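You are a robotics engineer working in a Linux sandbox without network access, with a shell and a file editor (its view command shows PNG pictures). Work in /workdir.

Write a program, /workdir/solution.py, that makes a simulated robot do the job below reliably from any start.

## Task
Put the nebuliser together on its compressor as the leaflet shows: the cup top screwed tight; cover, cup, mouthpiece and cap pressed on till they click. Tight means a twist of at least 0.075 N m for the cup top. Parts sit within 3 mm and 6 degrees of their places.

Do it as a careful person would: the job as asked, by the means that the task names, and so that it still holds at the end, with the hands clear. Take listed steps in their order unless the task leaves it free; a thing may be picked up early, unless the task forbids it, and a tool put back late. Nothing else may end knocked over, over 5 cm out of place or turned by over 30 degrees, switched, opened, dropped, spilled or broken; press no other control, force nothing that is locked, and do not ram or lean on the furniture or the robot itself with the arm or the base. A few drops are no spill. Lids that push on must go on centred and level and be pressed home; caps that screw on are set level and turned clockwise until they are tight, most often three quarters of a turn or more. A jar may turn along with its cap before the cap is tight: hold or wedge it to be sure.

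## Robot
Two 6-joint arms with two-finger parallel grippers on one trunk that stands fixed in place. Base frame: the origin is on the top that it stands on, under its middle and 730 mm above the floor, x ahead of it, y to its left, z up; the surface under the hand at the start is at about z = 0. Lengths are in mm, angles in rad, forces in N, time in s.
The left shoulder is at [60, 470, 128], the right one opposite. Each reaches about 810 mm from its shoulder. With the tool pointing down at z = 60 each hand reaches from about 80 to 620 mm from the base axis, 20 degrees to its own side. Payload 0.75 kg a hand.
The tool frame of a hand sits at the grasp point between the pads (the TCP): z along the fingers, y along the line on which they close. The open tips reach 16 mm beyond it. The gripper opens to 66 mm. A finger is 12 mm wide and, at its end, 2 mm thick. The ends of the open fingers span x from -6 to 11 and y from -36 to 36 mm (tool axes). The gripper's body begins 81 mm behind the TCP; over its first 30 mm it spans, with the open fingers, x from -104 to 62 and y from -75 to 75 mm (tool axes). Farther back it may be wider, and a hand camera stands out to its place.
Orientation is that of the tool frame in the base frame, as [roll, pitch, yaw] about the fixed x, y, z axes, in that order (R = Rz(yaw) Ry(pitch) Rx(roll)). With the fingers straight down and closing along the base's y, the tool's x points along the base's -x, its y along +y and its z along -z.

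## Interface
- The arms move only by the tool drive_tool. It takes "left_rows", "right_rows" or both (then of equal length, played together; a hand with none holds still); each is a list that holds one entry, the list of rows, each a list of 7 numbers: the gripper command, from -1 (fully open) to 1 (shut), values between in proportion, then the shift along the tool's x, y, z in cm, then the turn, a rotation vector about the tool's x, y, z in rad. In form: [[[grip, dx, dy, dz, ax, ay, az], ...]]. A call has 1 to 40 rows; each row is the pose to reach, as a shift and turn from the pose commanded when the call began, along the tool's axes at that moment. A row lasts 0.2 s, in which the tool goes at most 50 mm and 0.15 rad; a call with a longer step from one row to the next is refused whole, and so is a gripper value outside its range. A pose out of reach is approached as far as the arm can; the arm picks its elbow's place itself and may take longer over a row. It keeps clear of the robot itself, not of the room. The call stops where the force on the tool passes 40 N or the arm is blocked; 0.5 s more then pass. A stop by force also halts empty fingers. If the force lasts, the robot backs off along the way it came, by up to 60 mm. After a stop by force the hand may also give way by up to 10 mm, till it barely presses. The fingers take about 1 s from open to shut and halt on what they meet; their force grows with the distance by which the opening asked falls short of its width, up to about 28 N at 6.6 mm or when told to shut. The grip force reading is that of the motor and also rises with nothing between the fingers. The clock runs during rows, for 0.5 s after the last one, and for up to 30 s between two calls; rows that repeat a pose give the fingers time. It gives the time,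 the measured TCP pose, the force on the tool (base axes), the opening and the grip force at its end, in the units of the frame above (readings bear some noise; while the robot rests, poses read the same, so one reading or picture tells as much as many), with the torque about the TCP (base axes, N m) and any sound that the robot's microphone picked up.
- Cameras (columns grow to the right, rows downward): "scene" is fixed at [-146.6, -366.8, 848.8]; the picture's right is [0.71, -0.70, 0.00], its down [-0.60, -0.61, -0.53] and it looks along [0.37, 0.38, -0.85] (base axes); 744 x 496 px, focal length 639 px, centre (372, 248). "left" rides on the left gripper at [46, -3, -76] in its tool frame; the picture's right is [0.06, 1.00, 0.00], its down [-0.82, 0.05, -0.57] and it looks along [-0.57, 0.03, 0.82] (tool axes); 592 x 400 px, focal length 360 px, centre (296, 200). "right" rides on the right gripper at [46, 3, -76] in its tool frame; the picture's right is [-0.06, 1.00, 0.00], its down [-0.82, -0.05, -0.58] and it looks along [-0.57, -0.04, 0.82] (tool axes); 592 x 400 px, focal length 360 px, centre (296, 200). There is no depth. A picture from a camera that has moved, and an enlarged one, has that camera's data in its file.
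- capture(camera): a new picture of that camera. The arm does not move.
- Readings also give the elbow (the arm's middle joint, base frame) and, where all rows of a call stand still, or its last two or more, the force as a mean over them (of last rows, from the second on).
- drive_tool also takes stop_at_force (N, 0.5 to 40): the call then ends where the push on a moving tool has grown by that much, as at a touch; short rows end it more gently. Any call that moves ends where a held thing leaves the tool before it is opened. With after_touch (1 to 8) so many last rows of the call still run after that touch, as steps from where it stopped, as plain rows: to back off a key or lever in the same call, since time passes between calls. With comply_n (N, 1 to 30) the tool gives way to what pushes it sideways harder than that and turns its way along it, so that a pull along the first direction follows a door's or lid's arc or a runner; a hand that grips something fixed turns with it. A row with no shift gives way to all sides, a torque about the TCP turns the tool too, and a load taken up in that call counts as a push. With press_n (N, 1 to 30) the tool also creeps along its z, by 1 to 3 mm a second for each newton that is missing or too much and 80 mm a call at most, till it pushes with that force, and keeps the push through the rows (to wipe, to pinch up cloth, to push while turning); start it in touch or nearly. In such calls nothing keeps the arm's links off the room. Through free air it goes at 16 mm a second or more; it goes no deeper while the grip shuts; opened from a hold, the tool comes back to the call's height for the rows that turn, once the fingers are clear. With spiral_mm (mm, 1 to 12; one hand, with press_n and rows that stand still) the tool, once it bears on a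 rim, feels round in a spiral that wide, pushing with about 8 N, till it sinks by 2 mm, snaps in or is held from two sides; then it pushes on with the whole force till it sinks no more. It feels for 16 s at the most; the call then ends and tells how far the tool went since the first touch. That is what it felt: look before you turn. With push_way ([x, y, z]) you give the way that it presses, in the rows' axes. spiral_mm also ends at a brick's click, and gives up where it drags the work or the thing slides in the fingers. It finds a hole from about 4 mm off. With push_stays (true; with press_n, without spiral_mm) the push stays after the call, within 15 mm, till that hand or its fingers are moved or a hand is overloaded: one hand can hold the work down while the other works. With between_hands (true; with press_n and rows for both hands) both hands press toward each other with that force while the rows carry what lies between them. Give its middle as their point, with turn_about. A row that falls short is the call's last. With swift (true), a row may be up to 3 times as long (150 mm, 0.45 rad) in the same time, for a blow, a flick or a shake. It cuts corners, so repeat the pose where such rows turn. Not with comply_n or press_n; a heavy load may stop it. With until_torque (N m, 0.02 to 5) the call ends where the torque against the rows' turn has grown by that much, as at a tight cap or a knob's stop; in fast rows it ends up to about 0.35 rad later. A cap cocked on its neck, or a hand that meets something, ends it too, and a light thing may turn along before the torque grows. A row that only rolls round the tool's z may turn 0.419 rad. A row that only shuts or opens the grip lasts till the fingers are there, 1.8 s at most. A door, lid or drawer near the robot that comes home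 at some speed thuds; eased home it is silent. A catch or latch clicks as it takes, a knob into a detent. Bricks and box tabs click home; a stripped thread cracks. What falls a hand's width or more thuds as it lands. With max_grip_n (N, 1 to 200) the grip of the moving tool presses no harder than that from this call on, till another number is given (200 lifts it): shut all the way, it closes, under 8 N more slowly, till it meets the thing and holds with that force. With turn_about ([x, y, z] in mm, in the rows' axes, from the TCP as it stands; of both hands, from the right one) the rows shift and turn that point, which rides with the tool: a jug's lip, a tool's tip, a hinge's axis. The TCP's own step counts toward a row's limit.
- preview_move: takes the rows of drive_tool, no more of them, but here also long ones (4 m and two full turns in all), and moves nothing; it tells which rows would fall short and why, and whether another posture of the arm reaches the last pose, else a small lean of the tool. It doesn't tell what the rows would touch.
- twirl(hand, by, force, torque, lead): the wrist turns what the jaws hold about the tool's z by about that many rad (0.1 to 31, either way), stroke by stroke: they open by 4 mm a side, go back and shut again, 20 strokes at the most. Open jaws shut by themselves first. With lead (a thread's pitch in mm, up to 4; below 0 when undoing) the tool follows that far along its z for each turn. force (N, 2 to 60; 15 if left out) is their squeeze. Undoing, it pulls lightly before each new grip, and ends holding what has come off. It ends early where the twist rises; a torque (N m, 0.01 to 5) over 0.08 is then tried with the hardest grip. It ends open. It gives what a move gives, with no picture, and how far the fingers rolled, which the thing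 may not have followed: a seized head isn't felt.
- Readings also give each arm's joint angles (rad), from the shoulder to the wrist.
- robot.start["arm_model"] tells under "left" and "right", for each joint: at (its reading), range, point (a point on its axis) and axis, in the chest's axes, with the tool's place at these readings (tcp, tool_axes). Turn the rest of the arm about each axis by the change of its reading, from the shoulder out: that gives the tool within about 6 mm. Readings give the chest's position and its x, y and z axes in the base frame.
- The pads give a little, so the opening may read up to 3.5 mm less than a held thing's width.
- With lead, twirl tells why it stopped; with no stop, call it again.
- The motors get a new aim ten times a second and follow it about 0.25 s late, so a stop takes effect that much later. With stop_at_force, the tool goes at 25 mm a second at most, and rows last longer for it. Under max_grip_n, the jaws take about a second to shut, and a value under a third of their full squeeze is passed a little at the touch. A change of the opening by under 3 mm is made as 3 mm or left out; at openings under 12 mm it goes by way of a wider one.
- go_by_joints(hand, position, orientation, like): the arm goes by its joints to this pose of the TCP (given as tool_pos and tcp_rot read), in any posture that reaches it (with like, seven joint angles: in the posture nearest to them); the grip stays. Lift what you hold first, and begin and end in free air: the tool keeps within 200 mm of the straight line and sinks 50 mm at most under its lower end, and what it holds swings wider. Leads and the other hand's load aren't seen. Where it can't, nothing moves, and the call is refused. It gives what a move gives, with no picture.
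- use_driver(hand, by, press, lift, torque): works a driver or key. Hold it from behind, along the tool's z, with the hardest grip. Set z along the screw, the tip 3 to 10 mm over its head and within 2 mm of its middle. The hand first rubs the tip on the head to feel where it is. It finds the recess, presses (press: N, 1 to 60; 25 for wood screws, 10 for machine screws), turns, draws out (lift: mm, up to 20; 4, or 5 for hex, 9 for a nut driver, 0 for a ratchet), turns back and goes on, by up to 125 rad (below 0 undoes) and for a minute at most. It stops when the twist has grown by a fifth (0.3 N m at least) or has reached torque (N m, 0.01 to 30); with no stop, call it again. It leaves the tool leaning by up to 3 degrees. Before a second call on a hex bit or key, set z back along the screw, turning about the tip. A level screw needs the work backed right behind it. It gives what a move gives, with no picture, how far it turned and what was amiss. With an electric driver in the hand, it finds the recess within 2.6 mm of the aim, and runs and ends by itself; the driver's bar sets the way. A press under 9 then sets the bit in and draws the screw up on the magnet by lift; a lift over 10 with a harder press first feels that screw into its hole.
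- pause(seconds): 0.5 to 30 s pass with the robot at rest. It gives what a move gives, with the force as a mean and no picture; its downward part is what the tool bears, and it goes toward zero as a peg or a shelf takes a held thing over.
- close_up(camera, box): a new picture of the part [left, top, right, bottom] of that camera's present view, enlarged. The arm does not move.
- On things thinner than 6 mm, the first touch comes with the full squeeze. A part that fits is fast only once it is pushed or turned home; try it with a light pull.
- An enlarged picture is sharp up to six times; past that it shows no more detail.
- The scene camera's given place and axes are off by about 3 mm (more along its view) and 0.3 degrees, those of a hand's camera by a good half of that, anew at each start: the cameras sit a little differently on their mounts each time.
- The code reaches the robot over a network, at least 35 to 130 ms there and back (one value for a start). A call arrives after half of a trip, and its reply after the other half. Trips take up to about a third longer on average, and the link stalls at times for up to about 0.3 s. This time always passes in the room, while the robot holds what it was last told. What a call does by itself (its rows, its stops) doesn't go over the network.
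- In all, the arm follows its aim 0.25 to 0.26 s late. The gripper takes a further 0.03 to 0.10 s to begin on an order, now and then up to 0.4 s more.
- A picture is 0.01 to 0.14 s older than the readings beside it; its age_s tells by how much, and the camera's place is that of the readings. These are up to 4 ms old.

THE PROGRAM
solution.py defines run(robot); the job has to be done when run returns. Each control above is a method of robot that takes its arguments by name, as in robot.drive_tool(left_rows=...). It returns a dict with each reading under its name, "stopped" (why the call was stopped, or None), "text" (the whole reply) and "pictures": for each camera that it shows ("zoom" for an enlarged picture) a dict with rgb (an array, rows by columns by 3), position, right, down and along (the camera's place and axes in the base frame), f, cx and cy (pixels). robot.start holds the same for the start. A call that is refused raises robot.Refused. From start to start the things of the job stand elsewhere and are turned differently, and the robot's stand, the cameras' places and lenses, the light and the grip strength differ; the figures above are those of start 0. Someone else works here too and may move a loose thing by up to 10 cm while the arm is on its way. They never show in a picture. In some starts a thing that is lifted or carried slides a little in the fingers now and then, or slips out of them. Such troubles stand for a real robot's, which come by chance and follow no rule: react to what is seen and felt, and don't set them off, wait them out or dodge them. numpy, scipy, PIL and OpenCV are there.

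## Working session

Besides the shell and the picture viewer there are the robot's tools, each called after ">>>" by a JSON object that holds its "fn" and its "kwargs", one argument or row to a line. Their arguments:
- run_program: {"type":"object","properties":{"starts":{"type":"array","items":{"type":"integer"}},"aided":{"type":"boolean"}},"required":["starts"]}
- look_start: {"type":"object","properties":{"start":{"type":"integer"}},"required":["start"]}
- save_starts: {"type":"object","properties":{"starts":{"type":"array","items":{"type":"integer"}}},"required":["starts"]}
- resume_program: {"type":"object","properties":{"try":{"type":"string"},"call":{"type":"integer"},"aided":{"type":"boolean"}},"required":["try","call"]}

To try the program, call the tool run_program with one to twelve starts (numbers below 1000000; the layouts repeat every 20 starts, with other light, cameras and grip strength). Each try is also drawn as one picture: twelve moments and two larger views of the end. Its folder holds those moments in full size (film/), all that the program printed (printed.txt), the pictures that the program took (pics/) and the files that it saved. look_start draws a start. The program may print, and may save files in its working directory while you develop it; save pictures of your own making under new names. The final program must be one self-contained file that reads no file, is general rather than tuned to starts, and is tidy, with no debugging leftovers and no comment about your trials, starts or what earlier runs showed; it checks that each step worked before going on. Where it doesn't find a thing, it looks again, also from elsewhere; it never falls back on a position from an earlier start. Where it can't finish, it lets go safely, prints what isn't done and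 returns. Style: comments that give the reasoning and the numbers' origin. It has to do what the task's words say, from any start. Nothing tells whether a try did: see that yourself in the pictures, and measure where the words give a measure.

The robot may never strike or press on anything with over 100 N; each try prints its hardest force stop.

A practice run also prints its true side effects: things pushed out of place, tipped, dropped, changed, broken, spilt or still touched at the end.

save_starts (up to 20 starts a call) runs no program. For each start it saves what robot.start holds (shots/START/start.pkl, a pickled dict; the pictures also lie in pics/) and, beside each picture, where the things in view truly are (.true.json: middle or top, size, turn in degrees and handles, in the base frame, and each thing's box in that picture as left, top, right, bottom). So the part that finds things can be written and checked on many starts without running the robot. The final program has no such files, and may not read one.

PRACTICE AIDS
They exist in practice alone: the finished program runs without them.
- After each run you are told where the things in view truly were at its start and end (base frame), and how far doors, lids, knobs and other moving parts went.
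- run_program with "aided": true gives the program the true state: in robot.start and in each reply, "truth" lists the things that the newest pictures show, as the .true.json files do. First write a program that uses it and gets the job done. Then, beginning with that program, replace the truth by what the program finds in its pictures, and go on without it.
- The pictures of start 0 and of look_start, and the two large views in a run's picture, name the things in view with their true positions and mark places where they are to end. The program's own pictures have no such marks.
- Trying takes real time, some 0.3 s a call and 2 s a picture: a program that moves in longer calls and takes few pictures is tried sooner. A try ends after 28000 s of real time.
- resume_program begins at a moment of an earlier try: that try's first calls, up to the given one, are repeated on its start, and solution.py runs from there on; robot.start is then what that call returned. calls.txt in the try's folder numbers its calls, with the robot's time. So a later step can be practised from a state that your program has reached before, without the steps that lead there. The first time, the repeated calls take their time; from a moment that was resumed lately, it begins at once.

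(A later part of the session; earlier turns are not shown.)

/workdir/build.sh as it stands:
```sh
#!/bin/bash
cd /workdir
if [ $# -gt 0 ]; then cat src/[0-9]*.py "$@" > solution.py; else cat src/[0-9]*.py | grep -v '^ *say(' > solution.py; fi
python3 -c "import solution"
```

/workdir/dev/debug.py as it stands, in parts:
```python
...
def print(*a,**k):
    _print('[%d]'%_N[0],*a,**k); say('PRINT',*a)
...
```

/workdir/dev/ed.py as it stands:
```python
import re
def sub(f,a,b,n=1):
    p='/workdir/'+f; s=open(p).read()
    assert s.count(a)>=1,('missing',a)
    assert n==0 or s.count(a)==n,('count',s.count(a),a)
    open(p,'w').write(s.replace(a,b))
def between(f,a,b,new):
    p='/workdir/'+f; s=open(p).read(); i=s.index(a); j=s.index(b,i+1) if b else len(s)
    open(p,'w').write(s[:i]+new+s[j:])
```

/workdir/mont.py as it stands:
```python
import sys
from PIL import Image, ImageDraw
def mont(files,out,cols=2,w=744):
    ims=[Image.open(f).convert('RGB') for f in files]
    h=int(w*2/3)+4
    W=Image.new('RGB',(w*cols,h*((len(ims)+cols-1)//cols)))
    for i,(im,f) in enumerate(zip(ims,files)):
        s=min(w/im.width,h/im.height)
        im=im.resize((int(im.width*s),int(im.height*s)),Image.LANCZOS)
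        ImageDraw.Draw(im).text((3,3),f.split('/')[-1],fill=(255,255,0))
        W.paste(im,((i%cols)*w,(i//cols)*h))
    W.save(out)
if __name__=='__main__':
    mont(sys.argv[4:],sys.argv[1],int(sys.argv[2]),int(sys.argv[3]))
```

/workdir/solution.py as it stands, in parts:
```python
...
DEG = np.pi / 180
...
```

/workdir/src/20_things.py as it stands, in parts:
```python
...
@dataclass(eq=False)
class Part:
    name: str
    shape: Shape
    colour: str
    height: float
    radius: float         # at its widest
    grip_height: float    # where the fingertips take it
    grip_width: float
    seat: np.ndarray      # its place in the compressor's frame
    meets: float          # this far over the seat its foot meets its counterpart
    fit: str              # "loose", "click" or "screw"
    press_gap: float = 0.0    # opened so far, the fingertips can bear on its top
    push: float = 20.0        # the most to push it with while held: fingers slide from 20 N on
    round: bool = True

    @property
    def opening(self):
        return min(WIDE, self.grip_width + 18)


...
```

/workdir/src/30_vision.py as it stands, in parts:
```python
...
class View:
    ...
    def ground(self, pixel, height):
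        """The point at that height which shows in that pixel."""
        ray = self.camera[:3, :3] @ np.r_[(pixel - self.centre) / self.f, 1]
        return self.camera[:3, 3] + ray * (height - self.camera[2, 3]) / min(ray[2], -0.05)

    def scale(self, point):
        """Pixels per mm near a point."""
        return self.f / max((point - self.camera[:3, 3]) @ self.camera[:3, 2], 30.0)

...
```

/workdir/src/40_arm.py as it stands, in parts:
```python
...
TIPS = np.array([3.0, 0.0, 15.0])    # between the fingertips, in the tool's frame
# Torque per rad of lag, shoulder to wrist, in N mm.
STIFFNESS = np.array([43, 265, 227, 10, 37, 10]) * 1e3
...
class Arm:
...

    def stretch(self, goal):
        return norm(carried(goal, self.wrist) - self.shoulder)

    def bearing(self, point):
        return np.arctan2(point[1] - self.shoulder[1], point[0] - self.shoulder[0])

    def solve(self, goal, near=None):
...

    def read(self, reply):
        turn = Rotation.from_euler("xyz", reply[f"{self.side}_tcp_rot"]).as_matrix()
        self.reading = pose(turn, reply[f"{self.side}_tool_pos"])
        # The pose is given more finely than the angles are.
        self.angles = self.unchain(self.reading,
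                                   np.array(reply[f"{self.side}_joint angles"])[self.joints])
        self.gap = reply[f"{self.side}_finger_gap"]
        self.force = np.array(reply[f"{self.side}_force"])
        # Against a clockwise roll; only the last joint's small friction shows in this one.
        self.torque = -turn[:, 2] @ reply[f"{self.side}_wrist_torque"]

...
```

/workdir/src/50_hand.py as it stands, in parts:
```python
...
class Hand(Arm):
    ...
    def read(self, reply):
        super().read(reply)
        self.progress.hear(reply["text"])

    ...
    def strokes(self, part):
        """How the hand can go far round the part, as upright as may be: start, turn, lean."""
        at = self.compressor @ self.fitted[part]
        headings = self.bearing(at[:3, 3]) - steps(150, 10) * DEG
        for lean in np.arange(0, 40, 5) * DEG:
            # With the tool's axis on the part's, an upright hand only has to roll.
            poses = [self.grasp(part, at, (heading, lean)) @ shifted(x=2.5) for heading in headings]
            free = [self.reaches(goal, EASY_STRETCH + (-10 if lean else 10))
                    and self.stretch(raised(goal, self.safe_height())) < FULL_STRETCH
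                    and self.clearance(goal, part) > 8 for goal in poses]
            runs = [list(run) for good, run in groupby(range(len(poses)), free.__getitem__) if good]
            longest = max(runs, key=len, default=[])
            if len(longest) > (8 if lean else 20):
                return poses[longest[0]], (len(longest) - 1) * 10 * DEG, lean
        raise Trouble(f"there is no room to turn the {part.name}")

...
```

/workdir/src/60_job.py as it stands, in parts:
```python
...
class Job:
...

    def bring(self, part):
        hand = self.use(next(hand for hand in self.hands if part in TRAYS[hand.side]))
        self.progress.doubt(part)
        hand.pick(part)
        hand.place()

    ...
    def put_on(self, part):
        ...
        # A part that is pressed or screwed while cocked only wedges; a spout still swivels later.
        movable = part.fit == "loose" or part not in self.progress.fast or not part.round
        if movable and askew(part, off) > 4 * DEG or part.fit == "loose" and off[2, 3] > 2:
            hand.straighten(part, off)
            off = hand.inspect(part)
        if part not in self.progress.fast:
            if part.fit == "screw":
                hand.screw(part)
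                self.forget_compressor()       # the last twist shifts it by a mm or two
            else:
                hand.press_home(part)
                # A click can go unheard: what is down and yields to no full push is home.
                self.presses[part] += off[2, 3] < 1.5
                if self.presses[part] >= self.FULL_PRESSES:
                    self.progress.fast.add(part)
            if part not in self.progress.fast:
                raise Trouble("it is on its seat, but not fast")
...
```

View /workdir/pics/leaf.png

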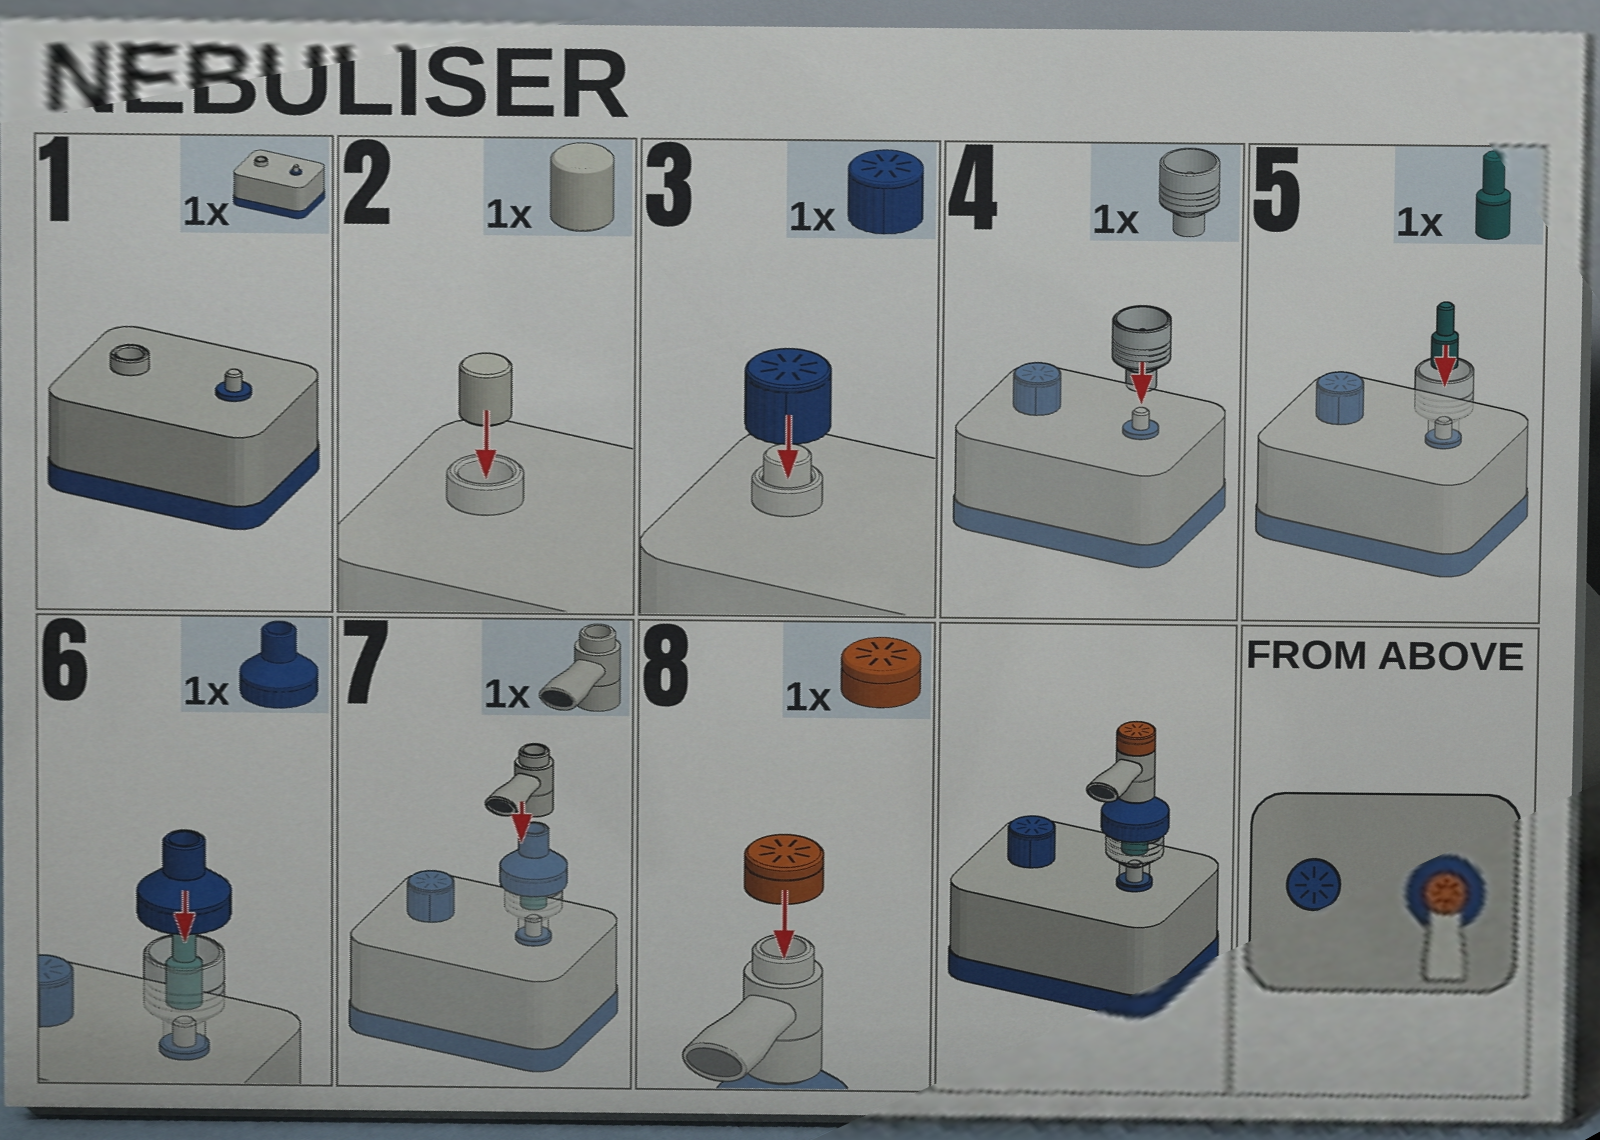

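>>> {"fn": "run_program", "kwargs": {
  "starts": [124,126,127,128,129,130,131,132,50314,731457,288805,914038]
}}

```text
start 124: the program ran to its end; ended at 726 s after 482 calls; force stops 0; side effects: none; picture: runs/036_start124/film.png
truly, at the start (base frame, mm): nebuliser compressor middle [185.0, -64.0, 49.0], turned -112.0 degrees; air filter middle [211.0, 172.0, 15.0], turned -95.0 degrees; baffle middle [318.0, 249.0, 29.0], turned -95.0 degrees; filter cover middle [222.0, 255.0, 18.0], turned -95.0 degrees; nebuliser cup middle [309.0, 170.0, 32.0], turned -95.0 degrees; cup top middle [286.0, -250.0, 27.0], turned -90.0 degrees; mouthpiece middle [246.0, -334.0, 29.0], turned -90.0 degrees; valve cap middle [182.0, -242.0, 12.0], turned -86.0 degrees; nebuliser leaflet middle [467.0, -146.0, 133.0], turned -92.0 degrees; filter tray middle [266.0, 209.0, 7.0], turned -95.0 degrees; mouthpiece tray middle [238.0, -290.0, 7.0], turned -90.0 degrees
truly, at the end (base frame, mm): nebuliser compressor middle [185.0, -64.0, 49.0], turned -112.0 degrees; baffle middle [170.0, -101.0, 134.0], turned -123.0 degrees; filter cover middle [207.0, -24.0, 94.0], turned -116.0 degrees; nebuliser cup middle [170.0, -101.0, 112.0], turned -121.0 degrees; cup top middle [170.0, -101.0, 151.0], turned 64.0 degrees; mouthpiece middle [150.0, -92.0, 181.0], turned -113.0 degrees; valve cap middle [170.0, -101.0, 204.0], turned -74.0 degrees; mouthpiece tray middle [238.0, -290.0, 7.0], turned -90.0 degrees; filter tray middle [265.0, 210.0, 7.0], turned -95.0 degrees; nebuliser leaflet middle [467.0, -146.0, 133.0], turned -92.0 degrees
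The nebuliser is put together.

start 126: the program ran to its end; ended at 750 s after 508 calls; force stops 0; side effects: none; picture: runs/036_start126/film.png
truly, at the start (base frame, mm): nebuliser compressor middle [174.0, -75.0, 49.0], turned 170.0 degrees; air filter middle [200.0, 152.0, 15.0], turned -86.0 degrees; baffle middle [295.0, 244.0, 29.0], turned -86.0 degrees; filter cover middle [199.0, 236.0, 18.0], turned -86.0 degrees; nebuliser cup middle [298.0, 164.0, 32.0], turned -86.0 degrees; cup top middle [328.0, -287.0, 27.0], turned -97.0 degrees; mouthpiece middle [278.0, -365.0, 29.0], turned -97.0 degrees; valve cap middle [226.0, -265.0, 12.0], turned -93.0 degrees; nebuliser leaflet middle [496.0, 32.0, 133.0], turned -93.0 degrees; filter tray middle [249.0, 198.0, 7.0], turned -86.0 degrees; mouthpiece tray middle [275.0, -320.0, 7.0], turned -97.0 degrees
truly, at the end (base frame, mm): nebuliser compressor middle [174.0, -75.0, 49.0], turned 170.0 degrees; baffle middle [135.0, -69.0, 134.0], turned -124.0 degrees; filter cover middle [218.0, -88.0, 94.0], turned -101.0 degrees; nebuliser cup middle [135.0, -68.0, 112.0], turned -117.0 degrees; cup top middle [135.0, -68.0, 151.0], turned 157.0 degrees; mouthpiece middle [138.0, -47.0, 181.0], turned 171.0 degrees; valve cap middle [135.0, -68.0, 204.0], turned -63.0 degrees; mouthpiece tray middle [276.0, -320.0, 7.0], turned -97.0 degrees; filter tray middle [250.0, 198.0, 7.0], turned -86.0 degrees; nebuliser leaflet middle [496.0, 32.0, 133.0], turned -93.0 degrees
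The nebuliser is put together.

start 127: the program ran to its end; ended at 751 s after 501 calls; force stops 0; side effects: none; picture: runs/036_start127/film.png
truly, at the start (base frame, mm): nebuliser compressor middle [320.0, -76.0, 49.0], turned -84.0 degrees; air filter middle [295.0, 170.0, 15.0], turned -85.0 degrees; baffle middle [387.0, 264.0, 29.0], turned -85.0 degrees; filter cover middle [292.0, 254.0, 18.0], turned -85.0 degrees; nebuliser cup middle [392.0, 184.0, 32.0], turned -85.0 degrees; cup top middle [403.0, -294.0, 27.0], turned -98.0 degrees; mouthpiece middle [353.0, -371.0, 29.0], turned -98.0 degrees; valve cap middle [301.0, -271.0, 12.0], turned -93.0 degrees; filter tray middle [343.0, 216.0, 7.0], turned -85.0 degrees; nebuliser leaflet middle [610.0, 33.0, 133.0], turned -83.0 degrees; mouthpiece tray middle [350.0, -327.0, 7.0], turned -98.0 degrees
truly, at the end (base frame, mm): nebuliser compressor middle [320.0, -76.0, 49.0], turned -84.0 degrees; baffle middle [324.0, -116.0, 134.0], turned -86.0 degrees; filter cover middle [320.0, -31.0, 94.0], turned -108.0 degrees; nebuliser cup middle [324.0, -116.0, 112.0], turned -80.0 degrees; cup top middle [324.0, -116.0, 151.0], turned 127.0 degrees; mouthpiece middle [302.0, -118.0, 181.0], turned -84.0 degrees; valve cap middle [324.0, -116.0, 204.0], turned -81.0 degrees; mouthpiece tray middle [351.0, -326.0, 7.0], turned -98.0 degrees; filter tray middle [343.0, 217.0, 7.0], turned -85.0 degrees
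The nebuliser is put together.

start 128: the program ran to its end; ended at 683 s after 461 calls; force stops 0; side effects: none; picture: runs/036_start128/film.png
truly, at the start (base frame, mm): nebuliser compressor middle [213.0, -18.0, 49.0], turned -130.0 degrees; air filter middle [249.0, 174.0, 15.0], turned -83.0 degrees; baffle middle [337.0, 272.0, 29.0], turned -83.0 degrees; filter cover middle [242.0, 258.0, 18.0], turned -83.0 degrees; nebuliser cup middle [345.0, 192.0, 32.0], turned -83.0 degrees; cup top middle [351.0, -234.0, 27.0], turned -93.0 degrees; mouthpiece middle [307.0, -316.0, 29.0], turned -93.0 degrees; valve cap middle [247.0, -220.0, 12.0], turned -89.0 degrees; nebuliser leaflet middle [545.0, 7.0, 133.0], turned -88.0 degrees; filter tray middle [295.0, 222.0, 7.0], turned -83.0 degrees; mouthpiece tray middle [301.0, -272.0, 7.0], turned -93.0 degrees
truly, at the end (base frame, mm): nebuliser compressor middle [213.0, -19.0, 49.0], turned -130.0 degrees; baffle middle [188.0, -49.0, 134.0], turned -133.0 degrees; filter cover middle [246.0, 13.0, 94.0], turned -102.0 degrees; nebuliser cup middle [188.0, -49.0, 112.0], turned -105.0 degrees; cup top middle [188.0, -49.0, 151.0], turned 149.0 degrees; mouthpiece middle [171.0, -35.0, 181.0], turned -130.0 degrees; valve cap middle [188.0, -49.0, 204.0], turned -68.0 degrees; mouthpiece tray middle [301.0, -272.0, 7.0], turned -93.0 degrees; filter tray middle [294.0, 223.0, 7.0], turned -83.0 degrees
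The nebuliser is put together.

start 129: the program ran to its end; ended at 660 s after 451 calls; force stops 0; side effects: none; picture: runs/036_start129/film.png
truly, at the start (base frame, mm): nebuliser compressor middle [205.0, -86.0, 49.0], turned -87.0 degrees; air filter middle [212.0, 164.0, 15.0], turned -90.0 degrees; baffle middle [312.0, 250.0, 29.0], turned -90.0 degrees; filter cover middle [216.0, 248.0, 18.0], turned -90.0 degrees; nebuliser cup middle [310.0, 170.0, 32.0], turned -90.0 degrees; cup top middle [292.0, -250.0, 27.0], turned -88.0 degrees; mouthpiece middle [255.0, -335.0, 29.0], turned -88.0 degrees; valve cap middle [188.0, -245.0, 12.0], turned -84.0 degrees; filter tray middle [264.0, 206.0, 7.0], turned -90.0 degrees; nebuliser leaflet middle [519.0, -18.0, 133.0], turned -94.0 degrees; mouthpiece tray middle [245.0, -291.0, 7.0], turned -88.0 degrees
truly, at the end (base frame, mm): nebuliser compressor middle [205.0, -87.0, 49.0], turned -87.0 degrees; baffle middle [208.0, -126.0, 134.0], turned -90.0 degrees; filter cover middle [208.0, -41.0, 94.0], turned -108.0 degrees; nebuliser cup middle [207.0, -126.0, 112.0], turned -87.0 degrees; cup top middle [207.0, -126.0, 151.0], turned 85.0 degrees; mouthpiece middle [185.0, -127.0, 182.0], turned -87.0 degrees; valve cap middle [207.0, -126.0, 204.0], turned -99.0 degrees; mouthpiece tray middle [245.0, -291.0, 7.0], turned -89.0 degrees; filter tray middle [264.0, 206.0, 7.0], turned -90.0 degrees
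The nebuliser is put together.

start 130: the program ran to its end; ended at 763 s after 518 calls; force stops 0; side effects: none; picture: runs/036_start130/film.png
truly, at the start (base frame, mm): nebuliser compressor middle [369.0, -68.0, 49.0], turned -75.0 degrees; air filter middle [310.0, 165.0, 15.0], turned -80.0 degrees; baffle middle [393.0, 268.0, 29.0], turned -80.0 degrees; filter cover middle [299.0, 249.0, 18.0], turned -80.0 degrees; nebuliser cup middle [406.0, 189.0, 32.0], turned -80.0 degrees; cup top middle [389.0, -288.0, 27.0], turned -100.0 degrees; mouthpiece middle [335.0, -363.0, 29.0], turned -100.0 degrees; valve cap middle [288.0, -261.0, 12.0], turned -96.0 degrees; filter tray middle [354.0, 216.0, 7.0], turned -80.0 degrees; mouthpiece tray middle [335.0, -319.0, 7.0], turned -100.0 degrees; nebuliser leaflet middle [603.0, -153.0, 133.0], turned -93.0 degrees
truly, at the end (base frame, mm): nebuliser compressor middle [369.0, -69.0, 49.0], turned -76.0 degrees; baffle middle [378.0, -108.0, 134.0], turned -81.0 degrees; filter cover middle [363.0, -24.0, 94.0], turned -97.0 degrees; nebuliser cup middle [378.0, -108.0, 112.0], turned -75.0 degrees; cup top middle [378.0, -108.0, 151.0], turned 98.0 degrees; mouthpiece middle [357.0, -114.0, 181.0], turned -77.0 degrees; valve cap middle [378.0, -109.0, 205.0], turned -89.0 degrees; mouthpiece tray middle [335.0, -319.0, 7.0], turned -100.0 degrees; filter tray middle [354.0, 216.0, 7.0], turned -79.0 degrees; nebuliser leaflet middle [603.0, -153.0, 133.0], turned -93.0 degrees
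The nebuliser is put together.

start 131: the program ran to its end; ended at 696 s after 463 calls; force stops 0; side effects: none; picture: runs/036_start131/film.png
truly, at the start (base frame, mm): nebuliser compressor middle [155.0, -9.0, 49.0], turned -88.0 degrees; air filter middle [79.0, 159.0, 15.0], turned -92.0 degrees; baffle middle [182.0, 242.0, 29.0], turned -92.0 degrees; filter cover middle [86.0, 243.0, 18.0], turned -92.0 degrees; nebuliser cup middle [177.0, 162.0, 32.0], turned -92.0 degrees; cup top middle [162.0, -215.0, 27.0], turned -99.0 degrees; mouthpiece middle [110.0, -292.0, 29.0], turned -99.0 degrees; valve cap middle [60.0, -191.0, 12.0], turned -94.0 degrees; nebuliser leaflet middle [386.0, -23.0, 133.0], turned -96.0 degrees; filter tray middle [132.0, 199.0, 7.0], turned -92.0 degrees; mouthpiece tray middle [108.0, -247.0, 7.0], turned -99.0 degrees
truly, at the end (base frame, mm): nebuliser compressor middle [155.0, -10.0, 49.0], turned -89.0 degrees; baffle middle [156.0, -50.0, 134.0], turned -110.0 degrees; filter cover middle [159.0, 35.0, 94.0], turned -86.0 degrees; nebuliser cup middle [156.0, -50.0, 112.0], turned -102.0 degrees; cup top middle [156.0, -50.0, 151.0], turned 90.0 degrees; mouthpiece middle [134.0, -50.0, 181.0], turned -88.0 degrees; valve cap middle [156.0, -50.0, 204.0], turned -112.0 degrees; mouthpiece tray middle [108.0, -247.0, 7.0], turned -99.0 degrees; filter tray middle [132.0, 199.0, 7.0], turned -92.0 degrees; nebuliser leaflet middle [386.0, -23.0, 133.0], turned -96.0 degrees
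The nebuliser is put together.

start 132: the program ran to its end; ended at 663 s after 483 calls; force stops 0; side effects: none; picture: runs/036_start132/film.png
truly, at the start (base frame, mm): nebuliser compressor middle [206.0, 2.0, 49.0], turned -109.0 degrees; air filter middle [140.0, 194.0, 15.0], turned -90.0 degrees; baffle middle [240.0, 280.0, 29.0], turned -90.0 degrees; filter cover middle [144.0, 278.0, 18.0], turned -90.0 degrees; nebuliser cup middle [238.0, 200.0, 32.0], turned -90.0 degrees; cup top middle [242.0, -189.0, 27.0], turned -81.0 degrees; mouthpiece middle [216.0, -279.0, 29.0], turned -81.0 degrees; valve cap middle [137.0, -198.0, 12.0], turned -76.0 degrees; nebuliser leaflet middle [465.0, 14.0, 133.0], turned -95.0 degrees; filter tray middle [192.0, 236.0, 7.0], turned -90.0 degrees; mouthpiece tray middle [201.0, -237.0, 7.0], turned -81.0 degrees
truly, at the end (base frame, mm): nebuliser compressor middle [206.0, 2.0, 49.0], turned -109.0 degrees; baffle middle [194.0, -36.0, 134.0], turned -118.0 degrees; filter cover middle [225.0, 43.0, 94.0], turned -90.0 degrees; nebuliser cup middle [193.0, -36.0, 112.0], turned -109.0 degrees; cup top middle [193.0, -36.0, 151.0], turned 115.0 degrees; mouthpiece middle [173.0, -29.0, 181.0], turned -109.0 degrees; valve cap middle [193.0, -36.0, 204.0], turned -78.0 degrees; mouthpiece tray middle [201.0, -237.0, 7.0], turned -81.0 degrees; filter tray middle [192.0, 235.0, 7.0], turned -90.0 degrees; nebuliser leaflet middle [465.0, 14.0, 133.0], turned -95.0 degrees
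The nebuliser is put together.

start 50314: the program ran to its end; ended at 905 s after 591 calls; force stops 0; side effects: none; picture: runs/036_start50314/film.png
truly, at the start (base frame, mm): nebuliser compressor middle [304.0, -12.0, 49.0], turned 114.0 degrees; air filter middle [238.0, 166.0, 15.0], turned -88.0 degrees; baffle middle [336.0, 255.0, 29.0], turned -88.0 degrees; filter cover middle [240.0, 250.0, 18.0], turned -88.0 degrees; nebuliser cup middle [336.0, 175.0, 32.0], turned -88.0 degrees; cup top middle [346.0, -227.0, 27.0], turned -87.0 degrees; mouthpiece middle [310.0, -313.0, 29.0], turned -87.0 degrees; valve cap middle [241.0, -223.0, 12.0], turned -83.0 degrees; filter tray middle [289.0, 209.0, 7.0], turned -88.0 degrees; nebuliser leaflet middle [542.0, 20.0, 133.0], turned -95.0 degrees; mouthpiece tray middle [300.0, -269.0, 7.0], turned -87.0 degrees
truly, at the end (base frame, mm): nebuliser compressor middle [304.0, -12.0, 49.0], turned 114.0 degrees; filter cover middle [317.0, -55.0, 94.0], turned -103.0 degrees; nebuliser cup middle [288.0, 25.0, 112.0], turned -105.0 degrees; cup top middle [288.0, 25.0, 151.0], turned 117.0 degrees; mouthpiece middle [308.0, 34.0, 181.0], turned 113.0 degrees; valve cap middle [288.0, 25.0, 204.0], turned -51.0 degrees; mouthpiece tray middle [302.0, -268.0, 7.0], turned -87.0 degrees; filter tray middle [289.0, 209.0, 7.0], turned -88.0 degrees
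With the air filter: the compressor is no longer where it was
The nebuliser is put together.

start 731457: the program ran to its end; ended at 712 s after 468 calls; force stops 0; side effects: none; picture: runs/036_start731457/film.png
truly, at the start (base frame, mm): nebuliser compressor middle [217.0, -52.0, 49.0], turned 18.0 degrees; air filter middle [219.0, 138.0, 15.0], turned -76.0 degrees; baffle middle [295.0, 246.0, 29.0], turned -76.0 degrees; filter cover middle [202.0, 220.0, 18.0], turned -76.0 degrees; nebuliser cup middle [313.0, 168.0, 32.0], turned -76.0 degrees; cup top middle [336.0, -284.0, 27.0], turned -88.0 degrees; mouthpiece middle [299.0, -370.0, 29.0], turned -88.0 degrees; valve cap middle [231.0, -280.0, 12.0], turned -84.0 degrees; filter tray middle [259.0, 191.0, 7.0], turned -76.0 degrees; nebuliser leaflet middle [522.0, 0.0, 133.0], turned -90.0 degrees; mouthpiece tray middle [289.0, -326.0, 7.0], turned -88.0 degrees
truly, at the end (base frame, mm): nebuliser compressor middle [218.0, -52.0, 49.0], turned 17.0 degrees; baffle middle [256.0, -41.0, 134.0], turned -103.0 degrees; filter cover middle [173.0, -61.0, 94.0], turned -94.0 degrees; nebuliser cup middle [256.0, -40.0, 112.0], turned -85.0 degrees; cup top middle [256.0, -40.0, 151.0], turned 143.0 degrees; mouthpiece middle [262.0, -61.0, 181.0], turned 17.0 degrees; valve cap middle [256.0, -40.0, 204.0], turned -68.0 degrees; mouthpiece tray middle [289.0, -326.0, 7.0], turned -88.0 degrees; filter tray middle [258.0, 192.0, 7.0], turned -76.0 degrees
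The nebuliser is put together.

start 288805: the program ran to its end; ended at 685 s after 489 calls; force stops 0; side effects: none; picture: runs/036_start288805/film.png
truly, at the start (base frame, mm): nebuliser compressor middle [182.0, -8.0, 49.0], turned 91.0 degrees; air filter middle [149.0, 166.0, 15.0], turned -96.0 degrees; baffle middle [257.0, 242.0, 29.0], turned -96.0 degrees; filter cover middle [161.0, 249.0, 18.0], turned -96.0 degrees; nebuliser cup middle [247.0, 162.0, 32.0], turned -96.0 degrees; cup top middle [204.0, -216.0, 27.0], turned -106.0 degrees; mouthpiece middle [142.0, -285.0, 29.0], turned -106.0 degrees; valve cap middle [106.0, -178.0, 12.0], turned -102.0 degrees; nebuliser leaflet middle [472.0, 6.0, 133.0], turned -93.0 degrees; filter tray middle [204.0, 203.0, 7.0], turned -96.0 degrees; mouthpiece tray middle [147.0, -241.0, 7.0], turned -106.0 degrees
truly, at the end (base frame, mm): nebuliser compressor middle [186.0, -11.0, 49.0], turned 87.0 degrees; baffle middle [187.0, 29.0, 134.0], turned -128.0 degrees; filter cover middle [179.0, -56.0, 94.0], turned -124.0 degrees; nebuliser cup middle [187.0, 29.0, 112.0], turned -118.0 degrees; cup top middle [187.0, 29.0, 151.0], turned 88.0 degrees; mouthpiece middle [209.0, 28.0, 182.0], turned 87.0 degrees; valve cap middle [187.0, 28.0, 204.0], turned -107.0 degrees; mouthpiece tray middle [147.0, -240.0, 7.0], turned -106.0 degrees; filter tray middle [205.0, 204.0, 7.0], turned -95.0 degrees; nebuliser leaflet middle [472.0, 6.0, 133.0], turned -93.0 degrees
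The nebuliser is put together.

start 914038: the program ran to its end; ended at 746 s after 510 calls; force stops 0; side effects: none; picture: runs/036_start914038/film.png
truly, at the start (base frame, mm): nebuliser compressor middle [313.0, -75.0, 49.0], turned -99.0 degrees; air filter middle [313.0, 175.0, 15.0], turned -95.0 degrees; baffle middle [420.0, 252.0, 29.0], turned -95.0 degrees; filter cover middle [324.0, 258.0, 18.0], turned -95.0 degrees; nebuliser cup middle [411.0, 173.0, 32.0], turned -95.0 degrees; cup top middle [371.0, -255.0, 27.0], turned -94.0 degrees; mouthpiece middle [325.0, -336.0, 29.0], turned -94.0 degrees; valve cap middle [268.0, -239.0, 12.0], turned -90.0 degrees; filter tray middle [368.0, 212.0, 7.0], turned -95.0 degrees; mouthpiece tray middle [320.0, -291.0, 7.0], turned -94.0 degrees; nebuliser leaflet middle [609.0, -12.0, 133.0], turned -87.0 degrees
truly, at the end (base frame, mm): nebuliser compressor middle [313.0, -77.0, 49.0], turned -101.0 degrees; baffle middle [305.0, -117.0, 134.0], turned -103.0 degrees; filter cover middle [327.0, -34.0, 94.0], turned -120.0 degrees; nebuliser cup middle [305.0, -116.0, 112.0], turned -105.0 degrees; cup top middle [305.0, -116.0, 151.0], turned 102.0 degrees; mouthpiece middle [284.0, -112.0, 181.0], turned -102.0 degrees; valve cap middle [305.0, -116.0, 204.0], turned -93.0 degrees; mouthpiece tray middle [320.0, -291.0, 7.0], turned -94.0 degrees; filter tray middle [368.0, 212.0, 7.0], turned -95.0 degrees
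The nebuliser is put together.
```

```bash
cd /workdir; ls runs/036_start50314/film; cat /tmp/f1 /tmp/f2 | grep -c "^layout";  cat /tmp/f1 /tmp/f2 | grep -c "put together"; cat /tmp/f1 /tmp/f2 | uniq | grep -v "no longer\|do not agree" | awk '/^layout/{l=$0} /With|Error|LIMIT|Not done/{print l": "$0}' | cut -c1-160 | head -40; ls runs/036_start50314/pics | grep zoom.png | tr '\n' ' '
```

```text
00_0s.png
01_46s.png
02_85s.png
03_108s.png
04_154s.png
05_222s.png
06_308s.png
07_422s.png
08_590s.png
09_691s.png
10_813s.png
11_905s.png
123
119
layout 85: With the cup top: there is no room to turn the cup top
layout 85: Not done: cup top, mouthpiece, valve cap
layout 151: With the cup top: there is no room to turn the cup top
layout 151: Not done: cup top, mouthpiece, valve cap
059_zoom.png 074_zoom.png 131_zoom.png 142_zoom.png 185_zoom.png 195_zoom.png 206_zoom.png 237_zoom.png 247_zoom.png 256_zoom.png 288_zoom.png 296_zoom.png 306_zoom.png 335_zoom.png 352_zoom.png 364_zoom.png 389_zoom.png 467_zoom.png 493_zoom.png 506_zoom.png 523_zoom.png 538_zoom.png 540_zoom.png 542_zoom.png 544_zoom.png 546_zoom.png 548_zoom.png 550_zoom.png 552_zoom.png 554_zoom.png 566_zoom.png 576_zoom.png 585_zoom.png 617_zoom.png 643_zoom.png 
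```

```bash
cd /workdir && grep -h -A2 "^layout 85$\|^layout 151$" /tmp/f1 /tmp/f2; P=runs/036_start50314/pics; python3 mont.py pics/m.png 3 440 $P/142_zoom.png $P/306_zoom.png $P/643_zoom.png
```

```text
layout 85
   compressor [182.  -8.] -> [110.27   8.44]
With the air filter: the views of the compressor do not agree
--
layout 151
   compressor [155.  -9.] -> [71.68  4.92]
With the air filter: the views of the compressor do not agree
```

View /workdir/pics/m.png

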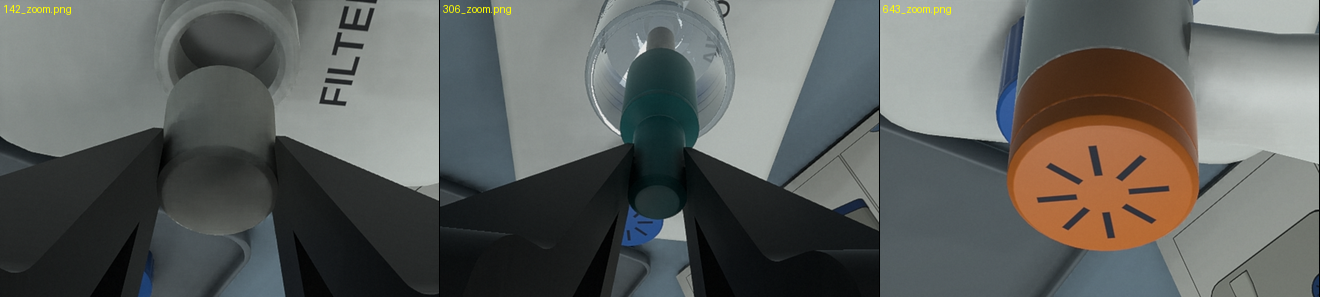

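```bash
cd /workdir && cp solution.py /tmp/solution_24of24.py && python3 - <<'E'
exec(open('dev/ed.py').read())
H='src/50_hand.py'
sub(H,'''        for lean in np.arange(0, 40, 5) * DEG:
            # With the tool's''','''        for least, lean in product((8, 3), np.arange(0, 40, 5) * DEG):    # short ones if need be
            # With the tool's''')
sub(H,'''len(longest) > (8 if lean else 20)''','''len(longest) > least * (1 if lean else 2.5)''')
E
python3 dev/mock.py "(85,151)" extra comp parts stroke | cut -c1-100 | awk '!/stroke/ || n++%8==0'; P=runs/036_start50314/pics; ls runs/035_start134/pics | grep zoom.png | sed -n '10,14p'
```

```text
layout 85
   compressor [182.  -8.] -> [110.27   8.44]
With the air filter: the views of the compressor do not agree
   328 stroke 0.7 0.1 47.5 [-2.7 -0.5  7.3] [-0.9  0.6  0. ] [0.  0.  3.9]
   424 stroke 0.7 0.1 47.5 [-2.9 -0.4  7.2] [-0.9  0.5  0. ] [0.  0.  3.5]
The nebuliser is put together.
   calls 637 20s
layout 151
   compressor [155.  -9.] -> [71.68  4.92]
With the air filter: the views of the compressor do not agree
   373 stroke 0.5 0.5 47.5 [1.4 3.6 6.5] [ 0.5 -3.1 -0.1] [0.  0.  3.5]
   461 stroke 0.5 0.5 47.5 [1.4 3.6 6.3] [ 0.5 -3.1 -0.1] [0.  0.  3.5]
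   549 stroke 0.5 0.5 47.5 [ 7.8  5.3 -0.7] [-3.7 -5.4  1.4] [0. 0. 0.]
With the mouthpiece: the right hand has no way to bring the mouthpiece to its seat
With the mouthpiece: the right hand has no way to bring the mouthpiece to its seat
With the mouthpiece: the right hand has no way to bring the mouthpiece to its seat
With the mouthpiece: the right hand has no way to bring the mouthpiece to its seat
With the mouthpiece: the right hand has no way to bring the mouthpiece to its seat
With the mouthpiece: the right hand has no way to bring the mouthpiece to its seat
With the mouthpiece: the right hand has no way to bring the mouthpiece to its seat
Not done: mouthpiece, valve cap
   calls 601 23s
245_zoom.png
272_zoom.png
281_zoom.png
297_zoom.png
327_zoom.png
```

```bash
cd /workdir && python3 - <<'E'
exec(open('dev/ed.py').read())
sub('src/60_job.py','# the last twist shifts it by a mm or two','# the last twist may shift it by a few mm')
sub('src/40_arm.py','# Torque per rad of lag, shoulder to wrist, in N mm.','# Torque per rad of lag, shoulder to wrist, in N mm, from how the joints give under a push.')
H='src/50_hand.py'
sub(H,'''        for least, lean in product((8, 3), np.arange(0, 40, 5) * DEG):    # short ones if need be
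''','''        # A leaning stroke should span 80 degrees; beside the trunk, 30 have to do.
        for least, lean in product((8, 3), np.arange(0, 40, 5) * DEG):
''')
sub('src/20_things.py','''class Part:
    name: str''','''class Part:
    """A part of the nebuliser: how it looks, how it is held, and where it goes."""

    name: str''')
sub('src/60_job.py','''    def bring(self, part):
''','''    def bring(self, part):
        """Carry the part to its seat with the hand on whose side its tray stands."""
''')
sub('src/40_arm.py','''    def read(self, reply):
        turn''','''    def read(self, reply):
        """Take over this arm's readings from a reply of the robot."""
        turn''')
sub('src/40_arm.py','''    def stretch(self, goal):
''','''    def stretch(self, goal):
        """How far the wrist is from the shoulder with the tool at goal."""
''')
sub('src/40_arm.py','''    def bearing(self, point):
''','''    def bearing(self, point):
        """The heading from the shoulder to a point."""
''')
E
./build.sh; awk 'length>100{print FNR": "$0}' solution.py; grep -n -i "say(\|truth\|open(\|pickle\|debug\|trial \|start [0-9]" solution.py; python3 - <<'E'
import ast,collections
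t=ast.parse(open('/workdir/solution.py').read())
loads=collections.Counter([n.id for n in ast.walk(t) if isinstance(n,ast.Name) and isinstance(n.ctx,ast.Load)]+[n.attr for n in ast.walk(t) if isinstance(n,ast.Attribute) and isinstance(n.ctx,ast.Load)])
print('unused defs',[n.name for n in ast.walk(t) if isinstance(n,(ast.FunctionDef,ast.ClassDef)) and not loads[n.name]])
print('unused imports',[a.asname or a.name for n in ast.walk(t) if isinstance(n,(ast.Import,ast.ImportFrom)) for a in n.names if not loads[a.asname or a.name]])
print('unused attrs',{n.attr for n in ast.walk(t) if isinstance(n,ast.Attribute) and not loads[n.attr]},{n.id for n in ast.walk(t) if isinstance(n,ast.Name) and not loads[n.id]})
for f in ast.walk(t):
    if isinstance(f,ast.FunctionDef):
        N=[n for n in ast.walk(f) if isinstance(n,ast.Name)]
        u=({n.id for n in N if isinstance(n.ctx,ast.Store)}|{a.arg for a in f.args.args})-{n.id for n in N if isinstance(n.ctx,ast.Load)}-{'_','self'}
        if u: print(f.name,u)
E
diff /tmp/solution_24of24.py solution.py | grep '^[<>]' | cut -c1-110; md5sum solution.py; python3 mont.py pics/m.png 4 330 runs/035_start134/pics/297_zoom.png runs/035_start134/pics/281_zoom.png runs/036_start50314/pics/335_zoom.png runs/036_start50314/pics/364_zoom.png
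```

```text
unused defs ['ground']
unused imports []
unused attrs set() {'_'}
>     """A part of the nebuliser: how it looks, how it is held, and where it goes."""
> 
< # Torque per rad of lag, shoulder to wrist, in N mm.
> # Torque per rad of lag, shoulder to wrist, in N mm, from how the joints give under a push.
>         """How far the wrist is from the shoulder with the tool at goal."""
>         """The heading from the shoulder to a point."""
>         """Take over this arm's readings from a reply of the robot."""
<         for lean in np.arange(0, 40, 5) * DEG:
>         # A leaning stroke should span 80 degrees; beside the trunk, 30 have to do.
>         for least, lean in product((8, 3), np.arange(0, 40, 5) * DEG):
<             if len(longest) > (8 if lean else 20):
>             if len(longest) > least * (1 if lean else 2.5):
>         """Carry the part to its seat with the hand on whose side its tray stands."""
<                 self.forget_compressor()       # the last twist shifts it by a mm or two
>                 self.forget_compressor()       # the last twist may shift it by a few mm
5cb66bd230d7d65611c3d2989d94d6c1  solution.py
```

View /workdir/pics/m.png

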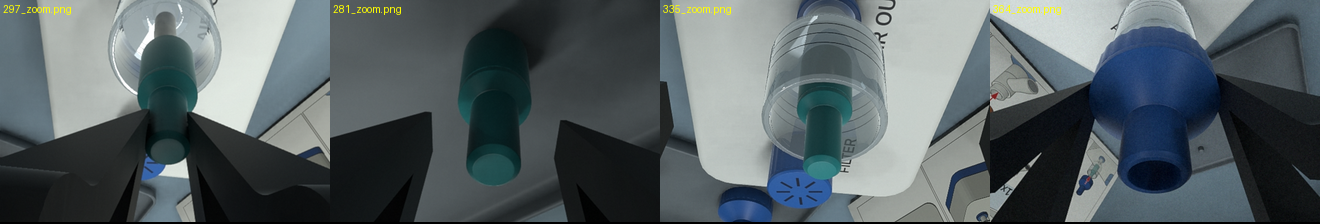

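```bash
cd /workdir && pkill -f dev/mock.py; python3 - <<'E'
exec(open('dev/ed.py').read())
between('src/30_vision.py','    def ground(','    def scale(','')
E
./build.sh; md5sum solution.py; python3 dev/mock.py "(14,)"
```

```text
f1faa299dd3a46a55b62d07563823d69  solution.py
layout 14
The nebuliser is put together.
   calls 497 12s
```

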